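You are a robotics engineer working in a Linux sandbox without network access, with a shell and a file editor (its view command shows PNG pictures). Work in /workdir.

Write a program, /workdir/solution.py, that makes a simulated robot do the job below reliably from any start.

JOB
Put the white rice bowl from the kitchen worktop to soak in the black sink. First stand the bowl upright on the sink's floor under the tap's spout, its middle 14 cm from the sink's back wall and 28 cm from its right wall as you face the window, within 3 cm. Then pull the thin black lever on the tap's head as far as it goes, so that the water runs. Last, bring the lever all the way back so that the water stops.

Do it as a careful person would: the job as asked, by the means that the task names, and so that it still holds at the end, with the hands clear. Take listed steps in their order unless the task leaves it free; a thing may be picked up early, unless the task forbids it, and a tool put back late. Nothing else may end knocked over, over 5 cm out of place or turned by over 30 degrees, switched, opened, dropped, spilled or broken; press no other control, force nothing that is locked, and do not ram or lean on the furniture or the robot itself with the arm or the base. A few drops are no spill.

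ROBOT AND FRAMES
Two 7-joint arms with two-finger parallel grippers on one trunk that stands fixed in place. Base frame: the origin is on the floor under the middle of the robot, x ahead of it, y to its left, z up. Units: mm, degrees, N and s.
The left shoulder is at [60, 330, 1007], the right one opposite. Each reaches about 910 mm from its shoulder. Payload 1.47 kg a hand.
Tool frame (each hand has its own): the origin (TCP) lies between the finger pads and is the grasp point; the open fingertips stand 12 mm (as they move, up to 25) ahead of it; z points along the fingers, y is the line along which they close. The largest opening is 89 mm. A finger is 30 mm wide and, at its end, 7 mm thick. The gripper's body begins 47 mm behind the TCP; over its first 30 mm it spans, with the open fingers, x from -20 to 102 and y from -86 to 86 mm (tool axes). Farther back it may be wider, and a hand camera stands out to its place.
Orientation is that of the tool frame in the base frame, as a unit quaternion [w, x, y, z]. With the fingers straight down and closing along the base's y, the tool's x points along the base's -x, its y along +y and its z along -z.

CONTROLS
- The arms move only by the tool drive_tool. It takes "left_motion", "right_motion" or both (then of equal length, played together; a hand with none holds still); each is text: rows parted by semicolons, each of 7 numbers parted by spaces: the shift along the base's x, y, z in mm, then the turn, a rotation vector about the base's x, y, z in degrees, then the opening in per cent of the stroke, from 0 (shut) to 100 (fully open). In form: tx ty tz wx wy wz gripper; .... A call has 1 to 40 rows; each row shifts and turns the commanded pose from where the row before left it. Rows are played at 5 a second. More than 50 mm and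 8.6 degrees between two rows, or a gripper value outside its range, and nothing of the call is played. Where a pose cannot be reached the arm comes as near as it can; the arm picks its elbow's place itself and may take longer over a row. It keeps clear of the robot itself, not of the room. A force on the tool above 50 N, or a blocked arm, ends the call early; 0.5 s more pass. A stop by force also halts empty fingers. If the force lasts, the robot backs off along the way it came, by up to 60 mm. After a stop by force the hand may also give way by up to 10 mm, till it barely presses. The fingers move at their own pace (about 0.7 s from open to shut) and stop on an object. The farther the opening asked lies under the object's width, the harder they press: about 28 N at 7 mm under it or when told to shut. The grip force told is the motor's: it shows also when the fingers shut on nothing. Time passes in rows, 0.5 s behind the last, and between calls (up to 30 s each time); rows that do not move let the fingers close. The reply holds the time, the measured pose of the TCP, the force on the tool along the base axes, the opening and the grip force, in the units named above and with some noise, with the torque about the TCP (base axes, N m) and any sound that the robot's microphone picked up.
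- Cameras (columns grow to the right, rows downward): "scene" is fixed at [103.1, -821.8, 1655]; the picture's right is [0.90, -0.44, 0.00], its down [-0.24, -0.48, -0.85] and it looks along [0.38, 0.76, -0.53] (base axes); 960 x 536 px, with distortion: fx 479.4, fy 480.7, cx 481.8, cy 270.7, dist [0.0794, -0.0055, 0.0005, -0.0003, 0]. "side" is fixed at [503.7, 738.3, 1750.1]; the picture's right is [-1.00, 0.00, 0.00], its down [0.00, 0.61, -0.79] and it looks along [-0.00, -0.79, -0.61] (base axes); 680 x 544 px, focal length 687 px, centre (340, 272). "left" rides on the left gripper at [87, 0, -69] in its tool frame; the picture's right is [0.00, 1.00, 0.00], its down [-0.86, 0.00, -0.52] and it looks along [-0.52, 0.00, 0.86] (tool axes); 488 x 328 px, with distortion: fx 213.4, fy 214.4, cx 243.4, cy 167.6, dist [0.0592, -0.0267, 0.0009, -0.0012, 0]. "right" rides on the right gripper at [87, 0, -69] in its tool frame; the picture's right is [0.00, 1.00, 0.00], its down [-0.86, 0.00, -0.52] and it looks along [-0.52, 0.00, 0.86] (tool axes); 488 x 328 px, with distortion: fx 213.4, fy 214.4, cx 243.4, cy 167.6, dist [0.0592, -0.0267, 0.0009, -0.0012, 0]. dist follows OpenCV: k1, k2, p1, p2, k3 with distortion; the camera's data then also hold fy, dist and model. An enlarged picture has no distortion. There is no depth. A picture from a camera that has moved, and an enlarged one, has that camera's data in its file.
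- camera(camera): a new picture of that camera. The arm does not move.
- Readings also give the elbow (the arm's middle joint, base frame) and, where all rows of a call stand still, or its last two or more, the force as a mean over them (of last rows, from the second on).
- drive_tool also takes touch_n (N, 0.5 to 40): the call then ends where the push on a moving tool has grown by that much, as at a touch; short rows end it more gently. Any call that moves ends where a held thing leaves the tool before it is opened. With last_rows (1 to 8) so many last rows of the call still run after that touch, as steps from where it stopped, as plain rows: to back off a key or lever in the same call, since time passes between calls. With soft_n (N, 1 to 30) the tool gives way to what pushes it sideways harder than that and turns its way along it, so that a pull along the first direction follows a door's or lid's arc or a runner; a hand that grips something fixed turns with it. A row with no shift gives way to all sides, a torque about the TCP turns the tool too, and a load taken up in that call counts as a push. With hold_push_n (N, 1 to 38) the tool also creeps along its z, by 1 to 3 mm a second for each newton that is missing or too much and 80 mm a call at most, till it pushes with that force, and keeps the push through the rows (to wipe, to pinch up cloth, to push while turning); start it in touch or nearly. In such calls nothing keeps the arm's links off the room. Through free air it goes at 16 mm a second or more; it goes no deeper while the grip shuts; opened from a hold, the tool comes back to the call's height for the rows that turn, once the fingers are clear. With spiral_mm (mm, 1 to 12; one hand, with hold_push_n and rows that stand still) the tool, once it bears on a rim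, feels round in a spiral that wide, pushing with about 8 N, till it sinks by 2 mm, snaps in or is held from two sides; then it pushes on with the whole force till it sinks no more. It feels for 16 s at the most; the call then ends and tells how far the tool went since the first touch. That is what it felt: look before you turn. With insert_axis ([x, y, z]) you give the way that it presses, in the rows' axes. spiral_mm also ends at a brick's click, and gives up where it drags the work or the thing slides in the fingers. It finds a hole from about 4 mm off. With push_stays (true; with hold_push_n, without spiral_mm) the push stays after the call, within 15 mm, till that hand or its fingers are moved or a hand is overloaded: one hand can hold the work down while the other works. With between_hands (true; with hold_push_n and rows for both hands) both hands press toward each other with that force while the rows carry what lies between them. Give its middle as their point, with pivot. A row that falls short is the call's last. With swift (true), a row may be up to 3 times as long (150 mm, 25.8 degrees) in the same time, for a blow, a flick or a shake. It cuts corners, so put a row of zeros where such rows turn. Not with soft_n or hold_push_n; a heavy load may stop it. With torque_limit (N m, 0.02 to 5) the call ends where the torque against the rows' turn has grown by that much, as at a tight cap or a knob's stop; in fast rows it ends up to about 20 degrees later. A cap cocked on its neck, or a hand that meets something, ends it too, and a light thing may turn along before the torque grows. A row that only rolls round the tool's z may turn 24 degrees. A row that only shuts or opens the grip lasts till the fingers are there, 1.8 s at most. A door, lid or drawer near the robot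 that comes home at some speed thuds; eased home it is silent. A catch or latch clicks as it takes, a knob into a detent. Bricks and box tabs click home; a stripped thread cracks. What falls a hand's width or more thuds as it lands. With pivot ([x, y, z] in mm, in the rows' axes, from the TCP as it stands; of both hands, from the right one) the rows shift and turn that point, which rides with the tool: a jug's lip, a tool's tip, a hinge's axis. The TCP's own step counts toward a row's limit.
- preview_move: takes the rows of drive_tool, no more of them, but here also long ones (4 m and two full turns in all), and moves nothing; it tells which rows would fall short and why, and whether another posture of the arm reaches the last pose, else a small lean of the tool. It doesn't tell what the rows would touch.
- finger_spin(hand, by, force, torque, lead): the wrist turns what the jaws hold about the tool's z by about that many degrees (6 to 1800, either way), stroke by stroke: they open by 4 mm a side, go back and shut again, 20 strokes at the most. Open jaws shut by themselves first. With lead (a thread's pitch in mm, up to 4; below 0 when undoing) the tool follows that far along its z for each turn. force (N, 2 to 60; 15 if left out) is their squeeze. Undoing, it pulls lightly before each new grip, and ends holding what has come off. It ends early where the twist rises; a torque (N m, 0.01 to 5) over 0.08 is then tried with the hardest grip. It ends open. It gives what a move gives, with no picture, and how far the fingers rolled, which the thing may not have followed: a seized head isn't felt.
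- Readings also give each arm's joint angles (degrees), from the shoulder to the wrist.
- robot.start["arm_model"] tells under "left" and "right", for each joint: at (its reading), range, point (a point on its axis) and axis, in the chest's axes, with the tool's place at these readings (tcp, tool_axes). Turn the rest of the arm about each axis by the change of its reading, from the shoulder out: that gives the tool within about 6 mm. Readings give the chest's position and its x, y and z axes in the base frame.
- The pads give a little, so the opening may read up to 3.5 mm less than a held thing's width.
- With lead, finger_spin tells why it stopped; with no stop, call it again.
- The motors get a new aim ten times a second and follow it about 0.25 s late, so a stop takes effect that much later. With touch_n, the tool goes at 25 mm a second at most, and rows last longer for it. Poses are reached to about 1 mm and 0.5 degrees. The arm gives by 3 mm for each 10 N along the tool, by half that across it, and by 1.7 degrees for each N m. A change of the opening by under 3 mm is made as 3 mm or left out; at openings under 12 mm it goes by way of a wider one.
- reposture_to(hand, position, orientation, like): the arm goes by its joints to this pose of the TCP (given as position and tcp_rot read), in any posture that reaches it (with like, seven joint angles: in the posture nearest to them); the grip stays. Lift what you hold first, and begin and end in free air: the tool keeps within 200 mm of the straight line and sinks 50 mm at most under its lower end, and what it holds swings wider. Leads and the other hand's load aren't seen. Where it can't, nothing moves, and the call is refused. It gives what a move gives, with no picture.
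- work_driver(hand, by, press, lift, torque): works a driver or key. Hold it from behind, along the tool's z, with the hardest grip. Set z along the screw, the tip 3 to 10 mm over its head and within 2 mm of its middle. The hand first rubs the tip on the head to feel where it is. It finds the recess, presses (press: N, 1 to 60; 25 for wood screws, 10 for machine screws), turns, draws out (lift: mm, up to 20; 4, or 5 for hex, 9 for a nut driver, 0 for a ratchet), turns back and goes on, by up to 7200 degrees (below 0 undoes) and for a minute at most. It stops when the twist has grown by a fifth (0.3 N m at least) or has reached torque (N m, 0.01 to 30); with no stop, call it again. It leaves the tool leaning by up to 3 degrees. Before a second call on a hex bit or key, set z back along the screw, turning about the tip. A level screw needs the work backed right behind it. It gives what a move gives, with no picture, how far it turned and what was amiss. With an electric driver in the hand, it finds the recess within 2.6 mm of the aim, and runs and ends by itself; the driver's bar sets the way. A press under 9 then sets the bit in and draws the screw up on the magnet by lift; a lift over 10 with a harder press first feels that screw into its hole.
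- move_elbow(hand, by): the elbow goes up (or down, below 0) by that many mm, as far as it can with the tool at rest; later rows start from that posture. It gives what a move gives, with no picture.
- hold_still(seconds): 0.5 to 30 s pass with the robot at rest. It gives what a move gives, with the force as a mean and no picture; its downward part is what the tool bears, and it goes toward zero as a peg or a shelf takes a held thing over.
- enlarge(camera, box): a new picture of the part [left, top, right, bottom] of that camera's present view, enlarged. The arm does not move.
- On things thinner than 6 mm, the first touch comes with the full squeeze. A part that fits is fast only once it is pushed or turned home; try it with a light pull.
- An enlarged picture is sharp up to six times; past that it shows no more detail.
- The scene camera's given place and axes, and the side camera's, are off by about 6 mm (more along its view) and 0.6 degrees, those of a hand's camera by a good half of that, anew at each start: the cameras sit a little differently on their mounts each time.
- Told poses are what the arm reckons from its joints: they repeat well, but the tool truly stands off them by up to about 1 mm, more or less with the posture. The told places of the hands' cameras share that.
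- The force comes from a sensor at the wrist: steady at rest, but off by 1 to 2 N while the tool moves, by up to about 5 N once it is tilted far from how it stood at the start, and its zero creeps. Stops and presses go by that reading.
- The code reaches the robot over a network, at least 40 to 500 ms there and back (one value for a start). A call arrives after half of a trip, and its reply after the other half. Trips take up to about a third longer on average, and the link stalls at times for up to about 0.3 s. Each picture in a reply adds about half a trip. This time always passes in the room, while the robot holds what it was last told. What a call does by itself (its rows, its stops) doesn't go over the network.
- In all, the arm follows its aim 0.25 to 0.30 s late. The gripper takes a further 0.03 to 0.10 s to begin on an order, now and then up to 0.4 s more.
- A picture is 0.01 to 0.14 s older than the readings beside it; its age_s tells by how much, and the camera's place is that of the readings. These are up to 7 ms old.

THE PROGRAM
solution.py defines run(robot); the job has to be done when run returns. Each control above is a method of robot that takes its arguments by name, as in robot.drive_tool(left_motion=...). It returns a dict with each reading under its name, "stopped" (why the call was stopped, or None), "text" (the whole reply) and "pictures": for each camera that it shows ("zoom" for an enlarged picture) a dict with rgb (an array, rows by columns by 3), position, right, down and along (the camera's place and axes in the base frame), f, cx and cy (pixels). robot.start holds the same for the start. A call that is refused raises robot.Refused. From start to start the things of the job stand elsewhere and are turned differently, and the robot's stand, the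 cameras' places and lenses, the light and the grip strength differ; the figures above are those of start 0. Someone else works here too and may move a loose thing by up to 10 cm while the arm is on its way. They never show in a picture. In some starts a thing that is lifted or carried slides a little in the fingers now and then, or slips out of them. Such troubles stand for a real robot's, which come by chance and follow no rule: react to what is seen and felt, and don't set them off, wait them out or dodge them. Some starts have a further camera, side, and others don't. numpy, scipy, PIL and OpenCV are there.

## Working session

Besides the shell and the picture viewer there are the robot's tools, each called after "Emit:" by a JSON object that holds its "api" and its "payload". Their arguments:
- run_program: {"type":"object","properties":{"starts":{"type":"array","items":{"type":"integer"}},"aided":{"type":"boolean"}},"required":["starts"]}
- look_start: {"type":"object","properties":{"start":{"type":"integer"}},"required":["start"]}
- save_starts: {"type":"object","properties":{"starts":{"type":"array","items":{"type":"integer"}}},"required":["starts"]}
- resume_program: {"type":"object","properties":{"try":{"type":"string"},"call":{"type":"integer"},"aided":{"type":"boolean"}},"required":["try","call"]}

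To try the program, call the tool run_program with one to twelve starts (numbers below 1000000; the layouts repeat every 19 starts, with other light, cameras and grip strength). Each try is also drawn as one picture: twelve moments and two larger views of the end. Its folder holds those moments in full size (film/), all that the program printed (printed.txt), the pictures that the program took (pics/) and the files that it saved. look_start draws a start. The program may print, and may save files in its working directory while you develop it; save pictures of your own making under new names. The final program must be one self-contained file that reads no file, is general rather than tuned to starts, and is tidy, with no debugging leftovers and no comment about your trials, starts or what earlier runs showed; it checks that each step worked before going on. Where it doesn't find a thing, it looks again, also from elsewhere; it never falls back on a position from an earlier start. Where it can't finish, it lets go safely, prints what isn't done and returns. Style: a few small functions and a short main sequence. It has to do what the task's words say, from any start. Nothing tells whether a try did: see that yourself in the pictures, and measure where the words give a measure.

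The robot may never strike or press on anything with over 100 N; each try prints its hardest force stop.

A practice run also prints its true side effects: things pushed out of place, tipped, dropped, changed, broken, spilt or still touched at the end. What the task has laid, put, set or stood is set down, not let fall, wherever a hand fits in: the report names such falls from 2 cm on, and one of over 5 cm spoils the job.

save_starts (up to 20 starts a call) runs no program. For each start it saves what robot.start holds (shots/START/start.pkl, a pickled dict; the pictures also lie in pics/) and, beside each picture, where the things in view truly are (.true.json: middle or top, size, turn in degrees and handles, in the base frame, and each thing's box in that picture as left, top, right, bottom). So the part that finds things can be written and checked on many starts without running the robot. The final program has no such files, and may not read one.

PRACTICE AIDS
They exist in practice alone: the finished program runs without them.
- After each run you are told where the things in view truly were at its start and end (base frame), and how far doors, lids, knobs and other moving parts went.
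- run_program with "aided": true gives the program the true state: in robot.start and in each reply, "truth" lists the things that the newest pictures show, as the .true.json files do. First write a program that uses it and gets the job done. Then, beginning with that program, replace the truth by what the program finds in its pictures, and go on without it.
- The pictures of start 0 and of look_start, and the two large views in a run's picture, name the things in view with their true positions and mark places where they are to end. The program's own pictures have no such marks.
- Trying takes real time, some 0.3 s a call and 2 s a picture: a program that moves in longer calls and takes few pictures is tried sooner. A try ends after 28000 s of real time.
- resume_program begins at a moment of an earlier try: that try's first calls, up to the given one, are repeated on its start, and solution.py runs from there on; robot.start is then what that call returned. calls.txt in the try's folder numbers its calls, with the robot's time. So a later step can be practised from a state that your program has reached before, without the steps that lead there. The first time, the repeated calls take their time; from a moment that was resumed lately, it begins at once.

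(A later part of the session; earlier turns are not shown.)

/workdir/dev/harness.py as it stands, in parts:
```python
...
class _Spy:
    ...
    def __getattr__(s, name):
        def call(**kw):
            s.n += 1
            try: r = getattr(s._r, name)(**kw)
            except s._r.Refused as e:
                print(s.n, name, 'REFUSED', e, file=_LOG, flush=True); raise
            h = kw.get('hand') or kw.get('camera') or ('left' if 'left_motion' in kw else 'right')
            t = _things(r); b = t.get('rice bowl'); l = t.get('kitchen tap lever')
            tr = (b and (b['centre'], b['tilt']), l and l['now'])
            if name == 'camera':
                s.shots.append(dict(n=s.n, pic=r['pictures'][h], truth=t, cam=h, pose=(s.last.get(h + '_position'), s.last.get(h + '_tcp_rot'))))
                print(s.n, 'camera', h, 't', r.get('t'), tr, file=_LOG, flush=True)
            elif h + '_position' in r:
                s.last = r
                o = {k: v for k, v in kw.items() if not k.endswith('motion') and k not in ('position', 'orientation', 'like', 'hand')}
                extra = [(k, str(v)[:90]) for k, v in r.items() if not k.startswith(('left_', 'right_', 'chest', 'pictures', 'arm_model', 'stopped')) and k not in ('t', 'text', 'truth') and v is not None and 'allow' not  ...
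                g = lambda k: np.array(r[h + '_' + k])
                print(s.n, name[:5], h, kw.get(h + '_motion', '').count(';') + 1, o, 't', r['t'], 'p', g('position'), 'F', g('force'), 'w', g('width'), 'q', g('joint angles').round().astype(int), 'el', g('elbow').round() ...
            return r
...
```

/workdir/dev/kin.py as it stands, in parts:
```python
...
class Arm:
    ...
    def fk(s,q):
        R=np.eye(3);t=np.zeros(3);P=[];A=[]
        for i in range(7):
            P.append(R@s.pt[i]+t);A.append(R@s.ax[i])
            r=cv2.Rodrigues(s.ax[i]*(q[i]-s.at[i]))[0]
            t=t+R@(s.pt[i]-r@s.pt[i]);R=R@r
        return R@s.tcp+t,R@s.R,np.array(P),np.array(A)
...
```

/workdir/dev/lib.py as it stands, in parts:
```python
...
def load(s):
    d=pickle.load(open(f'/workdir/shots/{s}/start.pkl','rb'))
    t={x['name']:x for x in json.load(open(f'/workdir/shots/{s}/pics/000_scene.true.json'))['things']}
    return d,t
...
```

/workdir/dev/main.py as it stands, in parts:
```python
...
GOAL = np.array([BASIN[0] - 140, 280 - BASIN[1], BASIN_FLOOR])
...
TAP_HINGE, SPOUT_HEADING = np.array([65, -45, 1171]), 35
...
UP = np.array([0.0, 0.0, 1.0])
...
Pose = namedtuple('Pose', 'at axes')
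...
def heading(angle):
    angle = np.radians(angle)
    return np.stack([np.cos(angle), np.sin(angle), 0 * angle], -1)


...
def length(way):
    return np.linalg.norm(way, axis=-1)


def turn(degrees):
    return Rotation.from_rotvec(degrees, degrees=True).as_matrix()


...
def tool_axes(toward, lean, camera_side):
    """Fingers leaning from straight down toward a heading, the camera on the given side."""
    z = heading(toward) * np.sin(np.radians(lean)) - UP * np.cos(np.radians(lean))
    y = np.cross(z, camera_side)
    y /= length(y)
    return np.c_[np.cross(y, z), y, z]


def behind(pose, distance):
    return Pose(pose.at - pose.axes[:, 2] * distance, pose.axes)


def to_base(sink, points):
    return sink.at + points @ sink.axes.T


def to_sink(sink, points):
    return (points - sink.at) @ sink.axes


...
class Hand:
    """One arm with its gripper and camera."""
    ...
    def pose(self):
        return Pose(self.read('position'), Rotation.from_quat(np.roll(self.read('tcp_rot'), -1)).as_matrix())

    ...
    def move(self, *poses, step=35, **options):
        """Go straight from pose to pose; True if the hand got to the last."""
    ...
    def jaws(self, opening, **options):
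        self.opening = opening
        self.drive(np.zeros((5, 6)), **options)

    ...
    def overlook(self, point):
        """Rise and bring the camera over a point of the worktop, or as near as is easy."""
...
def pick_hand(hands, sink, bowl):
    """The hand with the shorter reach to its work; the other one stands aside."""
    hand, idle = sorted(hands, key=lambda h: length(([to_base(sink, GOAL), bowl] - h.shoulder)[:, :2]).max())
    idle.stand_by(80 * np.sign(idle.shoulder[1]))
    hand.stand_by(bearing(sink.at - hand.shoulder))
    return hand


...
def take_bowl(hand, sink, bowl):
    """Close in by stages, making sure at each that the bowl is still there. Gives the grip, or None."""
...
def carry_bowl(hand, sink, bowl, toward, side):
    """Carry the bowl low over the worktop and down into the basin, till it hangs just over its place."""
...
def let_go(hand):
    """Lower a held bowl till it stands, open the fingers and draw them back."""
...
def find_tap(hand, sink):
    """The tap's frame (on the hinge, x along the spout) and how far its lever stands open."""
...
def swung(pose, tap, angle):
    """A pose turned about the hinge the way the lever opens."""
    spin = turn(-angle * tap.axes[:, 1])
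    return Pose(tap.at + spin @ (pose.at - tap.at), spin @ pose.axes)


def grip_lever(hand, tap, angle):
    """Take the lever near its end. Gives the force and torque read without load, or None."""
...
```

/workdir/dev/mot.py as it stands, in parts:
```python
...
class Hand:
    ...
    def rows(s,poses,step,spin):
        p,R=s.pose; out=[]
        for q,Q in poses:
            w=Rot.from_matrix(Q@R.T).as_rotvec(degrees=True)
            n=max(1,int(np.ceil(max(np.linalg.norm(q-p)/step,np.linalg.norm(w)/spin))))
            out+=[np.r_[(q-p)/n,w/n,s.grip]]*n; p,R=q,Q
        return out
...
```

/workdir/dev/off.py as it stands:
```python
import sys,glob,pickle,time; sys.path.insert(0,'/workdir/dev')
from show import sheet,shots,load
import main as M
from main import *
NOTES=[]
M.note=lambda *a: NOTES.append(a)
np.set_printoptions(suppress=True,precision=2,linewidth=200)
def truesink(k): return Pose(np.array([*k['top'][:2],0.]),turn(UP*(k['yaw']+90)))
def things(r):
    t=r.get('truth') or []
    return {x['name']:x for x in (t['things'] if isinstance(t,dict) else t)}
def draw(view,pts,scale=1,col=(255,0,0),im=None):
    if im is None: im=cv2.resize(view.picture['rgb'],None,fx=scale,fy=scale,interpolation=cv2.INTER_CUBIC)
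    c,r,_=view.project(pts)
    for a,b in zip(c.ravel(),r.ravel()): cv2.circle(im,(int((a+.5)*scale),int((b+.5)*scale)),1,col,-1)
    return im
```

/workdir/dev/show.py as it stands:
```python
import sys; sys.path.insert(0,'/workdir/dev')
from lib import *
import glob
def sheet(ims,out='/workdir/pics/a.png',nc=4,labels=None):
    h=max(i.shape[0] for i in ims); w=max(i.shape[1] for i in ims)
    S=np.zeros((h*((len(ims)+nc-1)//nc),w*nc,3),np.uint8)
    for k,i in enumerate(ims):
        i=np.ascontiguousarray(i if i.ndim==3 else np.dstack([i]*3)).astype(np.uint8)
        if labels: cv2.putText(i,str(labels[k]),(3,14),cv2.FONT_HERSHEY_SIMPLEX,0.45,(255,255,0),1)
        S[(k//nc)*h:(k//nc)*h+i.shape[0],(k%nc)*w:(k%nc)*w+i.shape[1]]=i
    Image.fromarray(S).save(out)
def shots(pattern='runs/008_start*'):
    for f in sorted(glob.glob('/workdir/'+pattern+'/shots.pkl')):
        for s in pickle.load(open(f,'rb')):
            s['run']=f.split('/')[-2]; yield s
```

```bash
cd /workdir && for r in 011_start110 011_start104; do grep -v "NOTE" runs/$r/log.txt | grep -v camera | sed 's/ F \[[^]]*\]//' | awk '!(/drive left 2 \{\}/ && NR>20)' | cut -c1-130; echo; done
```

```text
1 repos right 1 {} t 16.0 p [ 117.2 -655.2 1287.2] w 88.8 q [-79 -12   0  74   0 118   0] el [  57 -319 1304]   
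2 repos left 1 {} t 19.6 p [ 387.4  373.9 1287.1] w 88.8 q [ -7 -12  -1  74   0 118   0] el [  49  329 1304]   
3 drive left 7 {} t 22.0 p [ 430.9  379.  1347.2] w 0.0 q [ -6 -39   0 107  -1  66   0] el [ -83  314 1268]   
5 drive left 16 {} t 27.1 p [ 316.7  -45.5 1082.3] w 44.4 q [ 16 -20  44 118 -12  64 -22] el [ -12  312 1295]   
7 drive left 2 {} t 28.9 p [ 341.2  -36.3 1027. ] w 44.4 q [ 14 -17  44 126 -14  55 -20] el [   3  307 1298]   
9 drive left 13 {'touch_n': 4} t 32.8 p [368.  -33.6 973.6] w 44.4 q [ 11 -10  46 129 -23  47 -14] el [  37  296 1302]   
11 drive left 5 {} t 35.6 p [368.9 -33.9 975.8] w 7.9 q [ 10 -10  46 130 -23  46 -14] el [  36  296 1302]   
12 drive left 3 {} t 36.9 p [ 368.7  -34.  1001.1] w 7.9 q [ 12 -12  44 126 -19  51 -19] el [  29  299 1301]   
13 drive left 23 {} t 42.9 p [654.6 353.7 844.9] w 7.9 q [-14  21  10 123 -16   9 -78] el [ 211  357 1262]   
14 drive left 18 {'touch_n': 3} t 46.5 p [655.4 353.6 822.3] w 7.9 q [-12  24   8 123 -18   6 -76] el [ 225  357 1253]  stopped in
15 drive left 5 {} t 49.1 p [654.8 354.4 822.4] w 35.5 q [-13  24   9 123 -17   6 -77] el [ 225  359 1253]   
16 drive left 4 {} t 50.6 p [631.3 352.9 866.1] w 35.5 q [-18  15  14 128 -13  11 -80] el [ 183  356 1277]   
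17 drive left 2 {} t 51.8 p [599.9 352.3 928.4] w 35.5 q [-23   2  20 132  -1  19 -89] el [ 122  336 1298]   
19 drive left 5 {} t 54.1 p [ 600.1  352.3 1080.6] w 88.8 q [-22  -8  18 117   4  44 -93] el [  72  317 1304]   
20 drive left 14 {} t 57.6 p [ 539.6  391.9 1225.8] w 88.8 q [-10 -34   4 136  82  14 -83] el [ -58  306 1279]   
22 drive left 9 {} t 61.9 p [ 706.3  392.9 1236. ] w 31.6 q [-66  -3  62 113  16  -1  15] el [ 106  320 1301]   
23 drive left 10 {'touch_n': 5} t 65.3 p [ 748.5  397.1 1221.7] w 31.6 q [-50  11  42 101 -48   0  69] el [ 147  378 1288]   
24 drive left 5 {'soft_n': 2} t 67.3 p [ 748.7  396.8 1222.2] w 9.6 q [-49  11  42 101 -49   0  70] el [ 147  377 1288]   
25 drive left 16 {'soft_n': 3} t 71.2 p [ 721.4  378.1 1239. ] w 9.6 q [ -83    5   81  106 -168   26  176] el [ 116  357 1298]   
26 drive left 2 {} t 72.4 p [ 719.7  376.8 1239.7] w 9.6 q [ -88    7   88  107 -168   29  175] el [ 113  365 1298]   
32 drive left 5 {'soft_n': 3} t 79.3 p [ 712.5  371.8 1240.4] w 9.6 q [ -93   15   96  113 -172   40  167] el [ 109  402 1292]   
33 drive left 16 {'soft_n': 3} t 83.2 p [ 742.4  392.4 1228.5] w 9.6 q [ -63   14   57   95 -105    4  117] el [ 145  398 1284]   
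41 drive left 5 {'soft_n': 3} t 92.1 p [ 748.6  397.  1222.5] w 9.6 q [-69  19  68  98 -66  10  79] el [ 145  418 1278]   
42 drive left 5 {} t 94.0 p [ 749.4  397.4 1221.4] w 31.6 q [-69  19  67  98 -66  10  79] el [ 146  418 1278]   
43 drive left 3 {} t 95.4 p [ 707.2  392.8 1236.2] w 31.6 q [-99  12  94 107 -55   6  72] el [ 103  395 1294]   
44 drive left 3 {} t 96.8 p [ 609.   383.3 1274.7] w 31.6 q [-129   33  133  119  -69   23   78] el [   9  454 1273]   
45 drive left 5 {} t 98.6 p [ 540.8  390.6 1225.9] w 88.8 q [-131   54  128  136  -81   13   43] el [ -51  521 1207]   
47 drive left 6 {} t 102.2 p [ 426.2  290.6 1346. ] w 0.0 q [-124   46  161  106  -36   77   26] el [ -23  485 1247]   

1 repos right 1 {} t 15.8 p [ 117.2 -655.4 1287.2] w 88.9 q [-79 -12  -1  74   0 118   0] el [  57 -319 1304]   
2 repos left 1 {} t 19.4 p [ 381.9  405.8 1286.8] w 88.9 q [-12 -12  -1  74   0 118   0] el [  50  328 1304]   
3 drive left 7 {} t 22.0 p [ 425.5  414.3 1347.3] w 0.0 q [-12 -39   0 107  -1  66   1] el [ -80  300 1268]   
5 drive left 18 {} t 27.6 p [ 649.7   23.6 1082. ] w 44.4 q [ 19  18  13  86 -12  52 -71] el [ 186  275 1271]   
7 drive left 2 {} t 29.6 p [ 687.8   16.5 1028.4] w 44.4 q [ 19  26  12  83 -15  46 -70] el [ 222  264 1248]   
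9 drive left 13 {'touch_n': 4} t 33.9 p [713.    9.4 973.2] w 44.4 q [ 20  34  10  80 -16  41 -69] el [ 250  253 1223]   
11 drive left 5 {} t 37.1 p [713.3   8.8 975.3] w 5.9 q [ 20  34  10  80 -17  42 -69] el [ 250  252 1223]   
12 drive left 3 {} t 38.4 p [ 713.3    8.4 1002.5] w 5.9 q [ 20  33  11  76 -16  46 -70] el [ 248  253 1224]   
13 drive left 23 {} t 43.8 p [690.4 456.  844.5] w 5.9 q [-16  28   5 112  -6  13 -85] el [ 237  377 1241]   
14 drive left 18 {'touch_n': 3} t 47.5 p [690.8 457.2 820.4] w 5.9 q [-16  31   4 112  -7   9 -84] el [ 249  379 1232]  stopped in
15 drive left 5 {} t 49.4 p [690.9 457.2 820.4] w 36.1 q [-16  31   4 112  -7  10 -85] el [ 249  379 1232]   
16 drive left 4 {} t 50.9 p [667.4 453.  864.6] w 36.1 q [-17  22   6 117  -6  14 -85] el [ 213  372 1259]   
17 drive left 3 {} t 52.2 p [636.5 446.9 926.5] w 36.1 q [-20  10   8 122  -3  21 -88] el [ 160  358 1286]   
19 drive left 5 {} t 54.9 p [ 636.3  447.1 1080.6] w 88.4 q [-20   1   8 107   0  45 -90] el [ 117  342 1299]   
20 drive left 17 {} t 59.0 p [ 599.1  376.4 1226.8] w 88.4 q [-75 -50  61 129   8  10  36] el [  49  116 1214]   
22 drive left 9 {} t 62.8 p [ 711.8  491.4 1236.3] w 32.3 q [-118  -47   84   97   20   23   61] el [ 206  168 1210]   
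23 drive left 10 {'touch_n': 5} t 65.5 p [ 739.4  523.1 1218.4] w 32.3 q [-128  -47   92   92   20   20   60] el [ 234  193 1205] 
24 drive left 5 {'soft_n': 2} t 67.5 p [ 742.6  522.2 1220.4] w 9.7 q [-129  -47   92   91   20   20   60] el [ 236  194 1205]   
25 drive left 17 {'soft_n': 3} t 71.7 p [ 736.3  488.8 1235.6] w 9.7 q [-126  -76   79  103   21   -3   67] el [ 267  132 1089]   
26 drive left 2 {} t 72.8 p [ 736.1  487.1 1235.6] w 9.7 q [-126  -77   79  104   21   -4   67] el [ 269  131 1082]   
32 drive left 5 {'soft_n': 3} t 80.1 p [ 734.9  481.6 1236.1] w 9.7 q [-128  -85   76  104   23   -6   70] el [ 278  132 1046]   
33 drive left 16 {'soft_n': 3} t 84.0 p [ 741.2  514.9 1226. ] w 9.7 q [-126  -55   88   95   21   13   61] el [ 244  170 1178]   
41 drive left 5 {'soft_n': 3} t 93.4 p [ 742.6  522.2 1220.5] w 9.7 q [-128  -48   92   91   22   19   59] el [ 237  192 1203]   
42 drive left 5 {} t 95.3 p [ 742.2  523.1 1217.4] w 31.7 q [-128  -48   92   92   22   19   59] el [ 237  192 1203]   
43 drive left 4 {} t 96.8 p [ 713.4  492.5 1232.5] w 31.7 q [-118  -48   85   98   21   21   60] el [ 206  166 1208]   
44 drive left 3 {} t 98.2 p [ 646.2  419.9 1268.2] w 31.7 q [-97 -52  68 107  20  29  60] el [ 135  119 1203]   
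45 drive left 6 {} t 100.1 p [ 598.2  375.8 1226. ] w 88.4 q [-75 -51  61 130  10  10  34] el [  50  112 1210]   
47 drive left 7 {} t 103.5 p [ 541.2  351.5 1347.1] w 0.0 q [-35 -23  22  94  16  63 -10] el [  14  273 1296]   
```

```bash
cd /workdir && cat dev/kin.py; python3 - <<'EOF'
import pickle
d=pickle.load(open('/workdir/shots/0/start.pkl','rb'))
print(d['arm_model']['right']); print(d['arm_model']['left']['axis'],d['arm_model']['left']['at'])
EOF
grep -v "NOTE" runs/011_start108/log.txt | grep -v camera | sed 's/ F \[[^]]*\]//' | cut -c1-125 | head -24
```

```text
from lib import *
class Arm:
    def __init__(s,start,hand):
        m=start['arm_model'][hand]; c=np.array(start['chest position'])
        s.at=np.radians(m['at']); s.rng=np.radians(m['range']); s.pt=np.array(m['point'])+c; s.ax=np.array(m['axis']); s.ax/=np.linalg.norm(s.ax,axis=1)[:,None]
        s.tcp=np.array(m['tcp'])+c; s.R=np.array(m['tool_axes']).T
    def fk(s,q):
        R=np.eye(3);t=np.zeros(3);P=[];A=[]
        for i in range(7):
            P.append(R@s.pt[i]+t);A.append(R@s.ax[i])
            r=cv2.Rodrigues(s.ax[i]*(q[i]-s.at[i]))[0]
            t=t+R@(s.pt[i]-r@s.pt[i]);R=R@r
        return R@s.tcp+t,R@s.R,np.array(P),np.array(A)
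    def ik(s,p,R,q,it=60,free=(0,1,3,4,5,6)):
        q=q.copy();free=list(free)
        for k in range(it):
            pp,RR,P,A=s.fk(q)
            e=np.r_[(p-pp)/300,cv2.Rodrigues(R@RR.T)[0].ravel()]
            if np.linalg.norm(e)<1e-3: return q,True
            J=np.r_[np.cross(A,pp-P).T/300,A.T][:,free]
            dq=J.T@np.linalg.solve(J@J.T+1e-3*np.eye(6),e)
            q[free]+=dq*min(1,0.4/abs(dq).max())
            q[:6]=np.clip(q[:6],s.rng[:6,0],s.rng[:6,1])
        return q,False
if __name__=='__main__':
    d,t=load(0)
    np.set_printoptions(suppress=True,precision=1)
    for h in ('left','right'):
        a=Arm(d,h)
        for q in ([0,0,0,0,0,0,0],[0,0,0,90,0,90,0],[20,20,0,90,0,90,0],[0,0,0,180,0,90,0],[0,0,0,15,0,0,0]):
            p,R,P,A=a.fk(np.radians(q)); print(h,q,'tcp',p,'z',R[:,2],'x',R[:,0],'elbow',P[3],'wrist',P[5],np.linalg.norm(P[5]-P[0]).round())
{'at': [37.53, -1.28, 3.15, 46.28, 0.12, 135.07, -139.3], 'range': [[-175.0, 175.0], [-116.0, 118.0], [-175.0, 175.0], [-3.0, 181.0], [-175.0, 175.0], [-95.0, 178.0], [-175.0, 175.0]], 'point': [[60.0, -330.0, 0.0], [60.0, -330.0, 0.0], [54.8, -334.0, 292.9], [94.6, -299.8, 294.1], [236.5, -177.4, 591.1], [236.5, -177.4, 591.1], [293.9, -127.8, 494.0]], 'axis': [[0.0, 0.0, 1.0], [-0.6091, 0.7931, 0.0], [-0.0178, -0.0136, 0.9998], [-0.6518, 0.7584, -0.0012], [0.5356, 0.4615, 0.7072], [-0.6529, 0.7574, 0.0002], [-0.001, -0.0005, -1.0]], 'slides': [False, False, False, False, False, False, False], 'tcp': [293.8, -127.9, 344.2], 'tool_axes': [[-1.0, -0.001, 0.001], [-0.001, 1.0, -0.0005], [-0.001, -0.0005, -1.0]]}
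[[0.0, 0.0, -1.0], [0.9981, 0.0616, 0.0], [0.0478, -0.7745, -0.6308], [0.8188, 0.392, -0.4193], [-0.5736, 0.5886, -0.5697], [0.716, 0.6981, 0.0004], [-0.0004, -0.0002, 1.0]] [86.47, -50.89, -32.71, 97.12, -30.71, 124.72, -134.25]
1 repos left 1 {} t 15.7 p [ 116.2  655.4 1287.3] w 88.8 q [-77 -12  -2  74  -1 118   0] el [  55  320 1304]   
2 repos right 1 {} t 19.5 p [ 344.4 -162.  1287.1] w 88.8 q [ 28 -12   2  74   0 118  -1] el [  50 -334 1304]   
3 drive right 7 {} t 22.2 p [ 453.4  -97.9 1347.2] w 0.0 q [ 30 -25   0  98   0  62   0] el [  -7 -368 1295]   
5 drive right 16 {} t 28.2 p [ 407.5 -508.6 1081.6] w 44.0 q [ -3 -34 -28 133   6  61  36] el [ -69 -347 1275]   
7 drive right 2 {} t 30.6 p [ 430.1 -493.4 1027.4] w 44.0 q [  0 -31 -29 140   8  51  36] el [ -51 -355 1282]   
9 drive right 13 {'touch_n': 4} t 35.3 p [ 455.4 -483.   972.1] w 44.0 q [  4 -24 -31 144  13  40  32] el [ -14 -362 1293]   
11 drive right 5 {} t 38.8 p [ 455.4 -483.   973.7] w 4.1 q [  4 -24 -32 144  13  40  32] el [ -15 -363 1293]   
12 drive right 3 {} t 40.3 p [ 454.4 -483.  1001.4] w 4.1 q [  2 -26 -29 140  11  45  35] el [ -24 -359 1291]   
13 drive right 22 {} t 46.0 p [659.4 -64.8 844.2] w 3.5 q [ 28  30  -4 109   7  14  84] el [ 230 -243 1235]   
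14 drive right 18 {'touch_n': 3} t 50.0 p [659.9 -64.5 819.5] w 3.5 q [ 28  33  -4 109   8  11  84] el [ 241 -238 1225]  stop
15 drive right 5 {} t 52.3 p [660.  -64.5 819.6] w 35.9 q [ 28  33  -4 109   8  12  84] el [ 241 -238 1225]   
16 drive right 4 {} t 54.1 p [639.1 -74.2 864.3] w 35.9 q [ 29  24  -5 114   7  15  84] el [ 209 -253 1253]   
17 drive right 3 {} t 55.8 p [610.2 -87.3 926.2] w 35.9 q [ 31  13  -7 119   5  22  86] el [ 162 -277 1282]   
19 drive right 5 {} t 58.9 p [ 610.3  -87.3 1080.5] w 88.3 q [ 31   4  -8 104   1  45  89] el [ 125 -299 1296]   
20 drive right 13 {} t 62.5 p [ 540.2   -9.4 1226.1] w 88.3 q [ 41  -8   7 112 -81  53  96] el [  63 -319 1304]   
22 drive right 10 {} t 67.0 p [ 707.8  -21.2 1235.6] w 32.4 q [ 56  14 -31  95  32   4 -35] el [ 147 -251 1281]   
23 drive right 9 {'touch_n': 5} t 69.6 p [ 746.1   -3.1 1220.4] w 32.4 q [ 48  23 -24  84  37   6 -38] el [ 182 -228 1258]   
24 drive right 5 {'soft_n': 2} t 72.0 p [ 746.5   -4.6 1221.3] w 9.7 q [ 48  23 -24  84  37   6 -38] el [ 182 -228 1259]   
25 drive right 17 {'soft_n': 3} t 76.2 p [ 717.2  -24.6 1237.8] w 9.7 q [-15  40  62  99   5 -49 -44] el [ 271 -340 1217]   
26 drive right 2 {} t 77.6 p [ 715.9  -25.6 1237.9] w 9.7 q [-15  41  62  99   4 -50 -44] el [ 275 -340 1213]   
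27 drive right 2 {} t 78.9 p [ 714.3  -26.7 1238.2] w 9.7 q [-15  42  62  99   2 -52 -43] el [ 278 -341 1209]   
28 drive right 2 {} t 80.2 p [ 712.8  -27.9 1238.3] w 9.7 q [-15  43  62  99   0 -54 -42] el [ 282 -342 1205]   
29 drive right 2 {} t 81.5 p [ 711.3  -28.6 1238.5] w 9.7 q [-15  44  62  99  -2 -56 -42] el [ 285 -342 1201]   
30 drive right 2 {} t 82.8 p [ 711.1  -28.8 1238.4] w 9.7 q [-15  45  62  98  -3 -56 -42] el [ 288 -342 1198]   
```

```bash
cd /workdir/dev && cat > fake.py <<'EOF'
from off import *
from kin import Arm
START=load(0)[0]
def rv(R): return cv2.Rodrigues(R)[0].ravel()
class Fake:
    class Refused(Exception): pass
    def __init__(s,W=np.ones(7),null=0,lam=1e-4):
        s.start={k:v for k,v in START.items()}; s.arm={h:Arm(START,h) for h in ('left','right')}
        s.q={h:s.arm[h].at.copy() for h in s.arm}; s.w={h:88. for h in s.arm}; s.W=W; s.null=null; s.lam=lam; s.log=[]; s.trace=[]; s.held=0
    def reply(s,h,stopped=None):
        p,R,P,A=s.arm[h].fk(s.q[h]); s.log.append((h,p,np.degrees(s.q[h]),P[3],stopped))
        return {h+'_position':p,h+'_tcp_rot':np.roll(Rotation.from_matrix(R).as_quat(),1),h+'_width':s.w[h],h+'_force':np.zeros(3),h+'_torque':np.zeros(3),h+'_joint angles':np.degrees(s.q[h]),'stopped':stopped}
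    def solve(s,h,p,R,q,it=8):
        a=s.arm[h]; q=q.copy()
        for k in range(it):
            pp,RR,P,A=a.fk(q); e=np.r_[(p-pp)/1000,rv(R@RR.T)*0.3]
            if np.linalg.norm(e)<2e-4: break
            J=np.r_[np.cross(A,pp-P).T/1000,A.T*0.3]; W=s.W.copy()
            for rep in range(2):
                dq=W*(J.T@np.linalg.solve((J*W)@J.T+s.lam*np.eye(6),e))
                hit=(q+dq<a.rng[:,0])|(q+dq>a.rng[:,1])
                if not hit.any(): break
                W=np.where(hit,1e-4,W)
            q=np.clip(q+dq*min(1,0.3/abs(dq).max()),*a.rng.T)
        return q,np.linalg.norm(e)
    def reposture_to(s,hand,position,orientation,like):
        R=Rotation.from_quat(np.roll(orientation,-1)).as_matrix()
        s.q[hand],e=s.solve(hand,np.array(position),R,np.radians(like),60); return s.reply(hand)
    def drive_tool(s,left_motion=None,right_motion=None,**o):
        h='left' if left_motion else 'right'; rows=np.array([r.split() for r in (left_motion or right_motion).split(';')],float)
        a=s.arm[h]; p,R,_,_=a.fk(s.q[h]); short=None
        for r in rows:
            for k in range(2):
                p=p+r[:3]/2; R=turn(r[3:6]/2)@R
                q=s.q[h]
                if s.null: q=q+s.null(s,h,q)
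                qn,e=s.solve(h,p,R,q); s.trace.append((np.degrees(qn),a.fk(qn)[2],np.degrees(abs(qn-s.q[h]).max()),e)); s.q[h]=qn
            if e>5e-3: short='short'; break
        s.w[h]=rows[-1,6]*.88 or 8
        return s.reply(h,short)
def job(f,sinkxy,yaw,bowl,name=None):
    sink=Pose(np.r_[sinkxy,0.],turn(UP*yaw)); hands=[Hand(f,'left'),Hand(f,'right')]
    hand=pick_hand([h for h in hands if name in (None,h.name)]*(2 if name else 1),sink,bowl); hand.overlook(sink.at)
    Hand.look=lambda s:type('V',(),{'picture':0})
    M.see_bowl=lambda v,s,l,near=None:near
    held=take_bowl(hand,sink,bowl); ok=bool(held) and carry_bowl(hand,sink,*held)
    hand.move(Pose(hand.pose.at-UP*25,hand.pose.axes)); hand.opening=40; let_go(hand); f.k0=len(f.trace)
    hinge=to_base(sink,TAP_HINGE)
    M.match=lambda *a:(1,np.r_[hinge[:2],yaw+35,0])
    tap,angle=find_tap(hand,sink); ok&=bool(grip_lever(hand,tap,0)); f.kgrip=len(f.log)-1
    for way in (1,-1):
        st=hand.pose; ok&=hand.move(*(swung(st,tap,way*a) for a in np.arange(2,43,2)))
    hand.jaws(36); hand.move(behind(hand.pose,45),step=15); hand.move(behind(hand.pose,105))
    find_tap(hand,sink); hand.overlook(to_base(sink,np.array([0,-150,0])))
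    return ok,hand
CASES={108:((645,15),0,[502,-465,930.]),100:((645,215),0,[456,-255,930.]),104:((658,467),45,[763,-4,930.]),110:((645,415),0,[420,-30,930.])}
if __name__=='__main__':
  for n,c in CASES.items():
    f=Fake(); ok,hand=job(f,c[0],c[1],np.array(c[2])); print(n,ok)
    last=None
    for h,p,q,el,st in f.log[1:]:
        if last is None or length(p-last)>55 or st or abs(q-lq).max()>25: print('  ',p.round().astype(int),q.round().astype(int),el.round().astype(int),st or ''); last,lq=p,q
EOF
python3 fake.py
```

```text
108 True
   [ 344 -162 1287] [ 31 -12   0  74   0 118   0] [  50 -336 1305] 
   [ 455  -97 1347] [ 31 -25   0  98   0  62   0] [  -4 -368 1295] 
   [ 406 -506 1081] [ -2 -35 -29 133   5  61  36] [ -72 -352 1273] 
   [ 431 -495 1028] [  1 -31 -30 139   8  51  35] [ -50 -358 1282] 
   [ 456 -484  975] [  5 -24 -33 143  12  40  31] [ -14 -365 1293] 
   [659 -65 844] [ 30  30  -6 109   9  15  83] [ 228 -239 1235] 
   [609 -87 926] [ 33  13 -10 119   5  21  86] [ 160 -274 1282] 
   [ 609  -87 1080] [ 34   4 -11 104   1  45  89] [ 124 -298 1296] 
   [ 541   -9 1226] [ 46  -8   3 112 -81  54  96] [  66 -319 1305] 
   [ 708  -22 1236] [ 57  14 -32  95  35   4 -38] [ 146 -249 1280] 
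   [ 710  -30 1237] [-16  49  66  98  -6 -58 -46] [ 300 -348 1182] 
   [ 747   -4 1220] [ 52  24 -29  84  43   7 -43] [ 180 -220 1257] 
   [ 619  -65 1271] [ 73 -11 -47 112 -35   7  17] [  90 -363 1301] 
   [ 541   -9 1226] [ 55  -8  -5 112 -82  55  96] [  71 -323 1305] 
   [ 436 -205 1347] [ 68 -41 -22 103 -35  74  24] [  20 -484 1259] 
100 True
   [ 384  266 1287] [ 11 -12   0  74   0 118   0] [  48  332 1305] 
   [ 429  257 1347] [ 11 -39   0 107   0  67   0] [ -79  357 1269] 
   [ 384 -180 1081] [ 46   5  14 102 -10  47 -71] [ 104  267 1295] 
   [ 403 -200 1028] [ 46  12  13 103 -13  40 -69] [ 127  243 1284] 
   [ 421 -219  975] [ 47  19  12 101 -16  34 -67] [ 151  216 1266] 
   [657 168 845] [ 13  24   2 118  -2  11 -88] [ 223  290 1253] 
   [604 182 926] [ 12   6   3 128  -1  19 -89] [ 141  310 1293] 
   [ 604  182 1080] [ 12  -3   3 112   0  44 -90] [  93  320 1303] 
   [ 541  191 1226] [-12 -33  33 141  41  -7 -21] [ -54  277 1277] 
   [ 704  193 1236] [-84 -30  88 106  40   7  22] [  97  182 1262] 
   [ 710  170 1237] [-107  -39  114  110   31  -47   19] [ 166  152 1221] 
   [ 747  196 1220] [-101  -31  103   99   41    6   21] [ 140  183 1253] 
   [ 606  188 1271] [-55 -40  59 119  43  15  21] [   0  168 1250] 
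   [ 541  191 1226] [-12 -33  33 141  41  -7 -21] [ -54  277 1277] 
   [ 445  156 1347] [-15 -35  21 101  26  68 -18] [ -58  279 1275] 
104 True
   [ 382  404 1287] [-13 -12   0  74   0 118   0] [  48  327 1305] 
   [ 444  418 1347] [-13 -36   0 105   0  65   0] [ -65  301 1276] 
   [ 663   24 1081] [ 17  20  15  83 -14  52 -70] [ 198  275 1265] 
   [ 689   16 1028] [ 17  27  14  82 -16  47 -69] [ 225  266 1246] 
   [715   9 975] [ 18  34  13  79 -18  42 -68] [ 253  255 1221] 
   [694 457 845] [-17  29   5 111  -8  14 -84] [ 239  379 1240] 
   [640 446 926] [-20  11   8 121  -4  21 -87] [ 163  359 1285] 
   [ 640  446 1080] [-20   2   9 106  -1  45 -90] [ 121  344 1298] 
   [ 602  376 1226] [-75 -50  61 129   8  10  36] [  52  116 1214] 
   [ 715  494 1236] [-119  -47   85   96   18   22   62] [ 208  170 1209] 
   [ 736  481 1237] [-128  -85   75  104   21   -6   72] [ 280  132 1044] 
   [ 744  525 1220] [-129  -47   93   90   19   20   61] [ 238  195 1204] 
   [ 649  420 1272] [-98 -51  69 105  17  30  63] [ 138  123 1207] 
   [ 602  376 1226] [-75 -50  61 129   7  10  36] [  52  117 1214] 
   [ 544  351 1347] [-35 -22  22  94  16  62 -10] [  16  276 1296] 
110 True
   [ 387  377 1287] [ -8 -12   0  74   0 118   0] [  48  328 1305] 
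   [ 427  383 1347] [ -8 -39   0 107   0  67   0] [ -84  309 1267] 
   [ 316  -39 1081] [ 14 -22  45 119 -10  64 -23] [ -20  313 1293] 
   [ 343  -37 1028] [ 12 -17  46 125 -14  55 -20] [   1  304 1298] 
   [371 -34 975] [  8 -10  49 129 -22  47 -15] [  37  293 1302] 
   [655 353 844] [-16  21  13 123 -19  10 -76] [ 212  363 1261] 
   [601 351 926] [-25   2  23 133  -3  18 -88] [ 123  337 1298] 
   [ 601  351 1080] [-26  -8  22 117   5  44 -94] [  73  315 1304] 
   [ 541  391 1226] [-14 -34   7 136  83  16 -83] [ -54  294 1280] 
   [ 704  392 1236] [-67  -4  64 112  23  -1  10] [ 105  315 1301] 
   [ 747  396 1220] [-49  10  42 103 -42   0  64] [ 144  374 1289] 
   [ 710  370 1237] [ -97    9   98  114 -175   41  174] [ 107  376 1298] 
   [ 747  396 1220] [-66  16  62  99 -63   6  79] [ 144  405 1283] 
   [ 705  392 1236] [-103   10   96  109  -51    3   70] [ 101  384 1297] 
   [ 606  382 1272] [-133   32  135  120  -67   20   78] [   5  445 1276] 
   [ 541  391 1226] [-133   52  128  137  -79   11   42] [ -52  511 1215] 
   [ 426  289 1347] [-125   45  161  105  -35   77   26] [ -25  483 1248] 
```

```bash
cd /workdir/dev && cat > t19.py <<'EOF'
from fake import *
a=Arm(START,'right'); sh=a.pt[0]
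for d,hh in ((330,280),(400,280),(450,260)):
  for q3 in (0,30,45,60,75,90):
    p=sh+heading(0)*d+UP*hh; R=tool_axes(0,0,heading(0))
    for q0 in ([-q3,30,q3,90,0,110,0],):
        q,ok=a.ik(p,R,np.radians(q0),200); P=a.fk(q)[2]; print(d,q3,ok,np.degrees(q).round(),(P[3]-sh).round())
  for q1 in (-60,-75,-90,-105):
    q,ok=a.ik(p,R,np.radians([q1,30,60,90,-20,110,0]),200,free=(1,2,3,4,5,6)); P=a.fk(q)[2]; print(d,'q1',ok,np.degrees(q).round(),(P[3]-sh).round())
EOF
python3 t19.py
```

```text
330 0 True [ -0. -12.   0.  74.  -0. 118.  -0.] [-12.  -0. 297.]
330 30 True [-42. -15.  30.  74.   9. 119.  -9.] [ -7.  42. 295.]
330 45 True [-72. -23.  45.  73.  19. 122. -19.] [ 11.  86. 285.]
330 60 False [-75. -14.  60.  74.  11. 115. -13.] [ 32.  55. 291.]
330 75 False [-79.  -5.  75.  81.   3. 106.  -7.] [ 48.  19. 293.]
330 90 False [-105.  -16.   90.   82.   15.  103.  -15.] [ 72.  63. 282.]
330 q1 True [-60. -19.  40.  74.  14. 120. -14.] [  1.  66. 290.]
330 q1 True [-75. -24.  46.  73.  20. 122. -21.] [ 15.  91. 283.]
330 q1 True [-90. -31.  48.  72.  28. 126. -29.] [ 39. 120. 270.]
330 q1 True [-105.  -39.   46.   70.   38.  133.  -39.] [ 77. 142. 250.]
400 0 True [ -0.   2.   0.  58.  -0. 120.  -0.] [ 64.  -0. 291.]
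400 30 True [-28.   3.  30.  58.  -2. 120.   1.] [ 64.  -5. 291.]
400 45 True [-42.   3.  45.  58.  -3. 120.   2.] [ 64.  -8. 291.]
400 60 True [-55.   4.  60.  58.  -4. 120.   3.] [ 65. -13. 290.]
400 75 True [-116.  -26.   75.   56.   32.  127.  -22.] [ 96.  82. 270.]
400 90 True [-110.  -13.   90.   58.   16.  121.  -12.] [ 73.  46. 285.]
400 q1 True [-60.   5.  67.  58.  -5. 120.   4.] [ 65. -16. 290.]
400 q1 False [-75.  10.  89.  60. -11. 120.   8.] [ 64. -35. 289.]
400 q1 False [-90.   4.  95.  61.  -4. 118.   3.] [ 52. -14. 293.]
400 q1 False [-105.  -10.   91.   60.   11.  120.   -8.] [ 64.  35. 289.]
450 0 True [ -0.  11.   0.  51.  -0. 118.  -0.] [108.  -0. 277.]
450 30 True [-22.  12.  30.  51.  -7. 118.   4.] [109. -16. 276.]
450 45 True [-32.  14.  45.  50. -11. 119.   7.] [111. -25. 275.]
450 60 True [-40.  17.  60.  50. -17. 120.  10.] [115. -37. 272.]
450 75 True [-45.  22.  75.  50. -25. 122.  15.] [122. -51. 267.]
450 90 True [-46.  29.  90.  48. -37. 126.  20.] [136. -67. 256.]
450 q1 False [-60.  27.  97.  54. -32. 120.  20.] [108. -83. 265.]
450 q1 False [-75.   1.  71.  63.   3. 108.   0.] [ 53.  -7. 293.]
450 q1 False [-90.   8. 103.  61. -12. 109.   7.] [ 51. -31. 292.]
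450 q1 False [-105.  -21.   75.   60.   27.  113.  -17.] [ 73.  78. 278.]
```

```bash
cd /workdir/dev && cat > scan.py <<'EOF'
from fake import *
import itertools
SH={'left':np.array([60,330,1007.]),'right':np.array([60,-330,1007.])}
def stands():
    R=np.random.default_rng(1); out=[]
    L=[((x,y),0) for x in (595,645,695,795) for y in range(-135,470,100)]+[((658,467),45),((516,608),45),((587,538),45),((729,396),45),((658,255),45),((587,326),45),((658,-184),-45),((516,-326),-45),((658,-42),-45)]
    for xy,yaw in L:
        sink=Pose(np.r_[xy,0.],turn(UP*yaw))
        for k in range(2):
            b=to_base(sink,np.array([R.uniform(-260,-140),R.uniform(-525,-400),930]))
            d={h:[length((p-SH[h])[:2]) for p in (b,to_base(sink,GOAL),to_base(sink,TAP_HINGE))] for h in SH}
            if min(max(v[:2]) for v in d.values())<810 and min(v[0] for v in d.values())>250: out.append((xy,yaw,b))
    return out
def metrics(f,hand,xy,yaw):
    sink=Pose(np.r_[xy,0.],turn(UP*yaw)); a=f.arm[hand.name]
    Q=np.array([t[0] for t in f.trace]); P=np.array([t[1] for t in f.trace]); rng=np.degrees(a.rng)
    lim=np.minimum(Q-rng[:,0],rng[:,1]-Q); lim[:,3]=99
    el=P[:,3]; inward=np.sign(hand.shoulder[1])*el[:,1]
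    body=np.hypot(np.maximum(el[:,0]-60,0),np.maximum(inward,0))
    links=np.concatenate([P[:,3]+(P[:,5]-P[:,3])*t for t in np.linspace(0,1,6)]); K=to_sink(sink,links)
    over=K[K[:,0]>-360]; 
    return dict(lim=lim.min(),j=int(lim.min(0).argmin()+1),body=body.min(),step=max(t[2] for t in f.trace),low=over[:,2].min() if len(over) else 2000,elz=el[:,2].min())
def scan(show=True,S=None):
    res=[]
    for xy,yaw,b in S or stands():
        f=Fake()
        try: ok,hand=job(f,xy,yaw,b)
        except Exception as e: print(xy,yaw,'EXC',e); continue
        m=metrics(f,hand,xy,yaw); m['ok']=ok and not any(l[4] for l in f.log); res.append(m)
        bad=not m['ok'] or m['lim']<8 or m['body']<160 or m['low']<1000
        if show==2 or show and bad: print(xy,yaw,b[:2].round(),hand.name[0],{k:round(float(v)) for k,v in m.items()},[i-f.kgrip for i,l in enumerate(f.log) if l[4]][:3])
    print(len(res),'fail',sum(not m['ok'] for m in res),'lim<8',sum(m['lim']<8 for m in res),'body<160',sum(m['body']<160 for m in res),'step>20',sum(m['step']>20 for m in res),'median step',np.median([m['step'] for m in res]).round(),'low',round(min(m['low'] for m in res)))
if __name__=='__main__':
    t=time.time(); scan(); print(time.time()-t)
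EOF
python3 scan.py
```

```text
(595, -135) 0 [ 396. -541.] r {'lim': 0, 'j': 5, 'body': 97, 'step': 22, 'low': 1005, 'elz': 1109, 'ok': 0} [1]
(595, -135) 0 [ 352. -541.] r {'lim': 0, 'j': 5, 'body': 97, 'step': 22, 'low': 1005, 'elz': 1109, 'ok': 0} [1]
(595, -35) 0 [ 372. -507.] r {'lim': 0, 'j': 5, 'body': 91, 'step': 26, 'low': 1005, 'elz': 1098, 'ok': 0} [1]
(595, -35) 0 [ 434. -509.] r {'lim': 0, 'j': 5, 'body': 91, 'step': 26, 'low': 1005, 'elz': 1098, 'ok': 0} [1]
(595, 165) 0 [ 375. -261.] l {'lim': 49, 'j': 6, 'body': 121, 'step': 7, 'low': 1007, 'elz': 1194, 'ok': 1} []
(595, 165) 0 [ 371. -303.] l {'lim': 55, 'j': 6, 'body': 105, 'step': 6, 'low': 1005, 'elz': 1185, 'ok': 1} []
(595, 265) 0 [ 351. -210.] l {'lim': 37, 'j': 6, 'body': 135, 'step': 12, 'low': 1010, 'elz': 1198, 'ok': 1} []
(595, 265) 0 [ 359. -227.] l {'lim': 37, 'j': 6, 'body': 130, 'step': 15, 'low': 1011, 'elz': 1195, 'ok': 1} []
(645, -135) 0 [ 404. -539.] r {'lim': 0, 'j': 5, 'body': 103, 'step': 28, 'low': 1005, 'elz': 1160, 'ok': 0} [1]
(645, -135) 0 [ 447. -646.] r {'lim': 0, 'j': 5, 'body': 104, 'step': 36, 'low': 1006, 'elz': 1160, 'ok': 0} [1]
(645, 165) 0 [ 462. -253.] l {'lim': 57, 'j': 6, 'body': 136, 'step': 6, 'low': 1005, 'elz': 1175, 'ok': 1} []
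(645, 165) 0 [ 456. -327.] l {'lim': 56, 'j': 6, 'body': 143, 'step': 6, 'low': 1005, 'elz': 1183, 'ok': 1} []
(645, 465) 0 [408.  40.] l {'lim': 0, 'j': 7, 'body': 253, 'step': 16, 'low': 1006, 'elz': 1184, 'ok': 1} []
(645, 465) 0 [408. -50.] l {'lim': 0, 'j': 7, 'body': 248, 'step': 17, 'low': 1006, 'elz': 1184, 'ok': 1} []
(695, -135) 0 [ 538. -552.] r {'lim': 0, 'j': 5, 'body': 248, 'step': 23, 'low': 1006, 'elz': 1222, 'ok': 0} [1]
(695, -135) 0 [ 540. -601.] r {'lim': 0, 'j': 5, 'body': 276, 'step': 24, 'low': 1006, 'elz': 1222, 'ok': 0} [1]
(695, 165) 0 [ 532. -240.] l {'lim': 59, 'j': 2, 'body': 156, 'step': 6, 'low': 1005, 'elz': 1152, 'ok': 1} []
(695, 165) 0 [ 453. -300.] l {'lim': 59, 'j': 2, 'body': 155, 'step': 6, 'low': 1005, 'elz': 1153, 'ok': 1} []
(695, 365) 0 [516. -45.] l {'lim': 0, 'j': 3, 'body': 255, 'step': 25, 'low': 1007, 'elz': 1228, 'ok': 1} []
(695, 365) 0 [534. -49.] l {'lim': 0, 'j': 3, 'body': 254, 'step': 27, 'low': 1007, 'elz': 1227, 'ok': 1} []
(695, 465) 0 [514. -29.] l {'lim': 0, 'j': 5, 'body': 221, 'step': 34, 'low': 1006, 'elz': 1226, 'ok': 1} []
(695, 465) 0 [527. -34.] l {'lim': 0, 'j': 5, 'body': 220, 'step': 36, 'low': 1006, 'elz': 1226, 'ok': 1} []
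(795, 265) 0 [ 613. -206.] l {'lim': 4, 'j': 6, 'body': 258, 'step': 57, 'low': 1005, 'elz': 1146, 'ok': 0} [0, 1, 2]
(795, 265) 0 [ 639. -181.] l {'lim': 4, 'j': 6, 'body': 265, 'step': 57, 'low': 1005, 'elz': 1146, 'ok': 0} [0, 1, 2]
(658, 467) 45 [800.   1.] l {'lim': 30, 'j': 2, 'body': 111, 'step': 5, 'low': 1005, 'elz': 1042, 'ok': 1} []
(516, 608) 45 [698. 122.] l {'lim': 39, 'j': 1, 'body': 108, 'step': 8, 'low': 1007, 'elz': 1198, 'ok': 1} []
(516, 608) 45 [720. 150.] l {'lim': 42, 'j': 1, 'body': 118, 'step': 8, 'low': 1005, 'elz': 1211, 'ok': 1} []
(587, 538) 45 [750. 107.] l {'lim': 47, 'j': 2, 'body': 111, 'step': 6, 'low': 1005, 'elz': 1117, 'ok': 1} []
(587, 538) 45 [804.  77.] l {'lim': 48, 'j': 1, 'body': 106, 'step': 5, 'low': 1005, 'elz': 1125, 'ok': 1} []
55 fail 10 lim<8 16 body<160 19 step>20 24 median step 19.0 low 1005
19.197055339813232
```

```bash
cd /workdir/dev && cat > t20.py <<'EOF'
from scan import *
a=Arm(START,'right'); sh=a.pt[0]
p=sh+heading(0)*330+UP*280; R=tool_axes(0,0,heading(0))
def family(q0):
    q,ok=a.ik(p,R,np.radians(q0),200); out=[]
    for k in range(400):
        pp,RR,P,A=a.fk(q); J=np.r_[np.cross(A,pp-P).T/300,A.T]; n=np.linalg.svd(J)[2][-1]
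        if k==0: 
            s=1 if (a.fk(q+n*0.02)[2][3]-P[3])[1]<0 else -1; n=n*s
        elif n@last<0: n=-n
        last=n; q=q+n*0.03
        for _ in range(3):
            pp,RR,P,A=a.fk(q); J=np.r_[np.cross(A,pp-P).T/300,A.T]; q=q+np.linalg.pinv(J)@np.r_[(p-pp)/300,rv(R@RR.T)]
        out.append((np.degrees(q),P[3]-sh))
    return out
FAM={}
for name,q0 in (('neg',[0,-12,0,74,0,118,0]),('pos',[-180,12,180,74,0,118,0])):
    a.rng=np.radians([[-400,400]]*7)
    F=family(q0)
    for y in (40,80,120,150):
        q,e=next(x for x in F if x[1][1]<-y); FAM[name,y]=q; print(name,y,q.round(),e.round())
def use(q):
    def stand_by(self,toward):
        pose = Pose(self.shoulder + heading(toward) * 330 + UP * 280, tool_axes(toward, 0, heading(toward)))
        j=np.array(q,float); j[0]+=toward if self.name=='right' else -toward
        self.reply=self.robot.reposture_to(hand=self.name,position=pose.at,orientation=np.roll(Rotation.from_matrix(pose.axes).as_quat(),1),like=j)
    Hand.stand_by=stand_by
if __name__=='__main__':
  for k,q in FAM.items():
    use(q); print(k,end=' '); scan(False)
EOF
python3 t20.py
```

```text
neg 40 [ 42. -15. -30.  74.  -9. 119.   9.] [ -7. -41. 295.]
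neg 80 [ 70. -22. -44.  74. -18. 121.  18.] [  9. -81. 286.]
neg 120 [ 91. -31. -48.  72. -29. 126.  30.] [  41. -121.  269.]Traceback (most recent call last):
  File "/workdir/dev/t20.py", line 21, in <module>
    q,e=next(x for x in F if x[1][1]<-y); FAM[name,y]=q; print(name,y,q.round(),e.round())
        ~~~~^^^^^^^^^^^^^^^^^^^^^^^^^^^^
StopIteration
```

```bash
cd /workdir/dev && sed -i 's/for y in (40,80,120,150):/for y in (40,80,110,135):/' t20.py && python3 t20.py
```

```text
neg 40 [ 42. -15. -30.  74.  -9. 119.   9.] [ -7. -41. 295.]
neg 80 [ 70. -22. -44.  74. -18. 121.  18.] [  9. -81. 286.]
neg 110 [ 85. -28. -48.  73. -25. 125.  26.] [  29. -110.  275.]
neg 135 [100. -36. -47.  71. -34. 130.  35.] [  63. -136.  257.]
pos 40 [-138.   15.  150.   74.   -9.  119.    9.] [ -7. -41. 295.]
pos 80 [-110.   22.  136.   74.  -18.  121.   18.] [  9. -81. 286.]
pos 110 [-95.  28. 132.  73. -25. 125.  26.] [  29. -110.  275.]
pos 135 [-80.  36. 133.  71. -34. 130.  35.] [  63. -136.  257.]
('neg', 40) 55 fail 19 lim<8 24 body<160 13 step>20 24 median step 16.0 low 904
('neg', 80) 55 fail 27 lim<8 38 body<160 8 step>20 23 median step 18.0 low 904
('neg', 110) 55 fail 29 lim<8 40 body<160 6 step>20 14 median step 15.0 low 904
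('neg', 135) 55 fail 30 lim<8 42 body<160 2 step>20 11 median step 12.0 low 904
('pos', 40) 55 fail 14 lim<8 41 body<160 6 step>20 19 median step 18.0 low 895
('pos', 80) 55 fail 24 lim<8 53 body<160 6 step>20 26 median step 19.0 low 896
('pos', 110) 55 fail 22 lim<8 48 body<160 0 step>20 18 median step 18.0 low 895
('pos', 135) 55 fail 22 lim<8 38 body<160 1 step>20 9 median step 13.0 low 895
```

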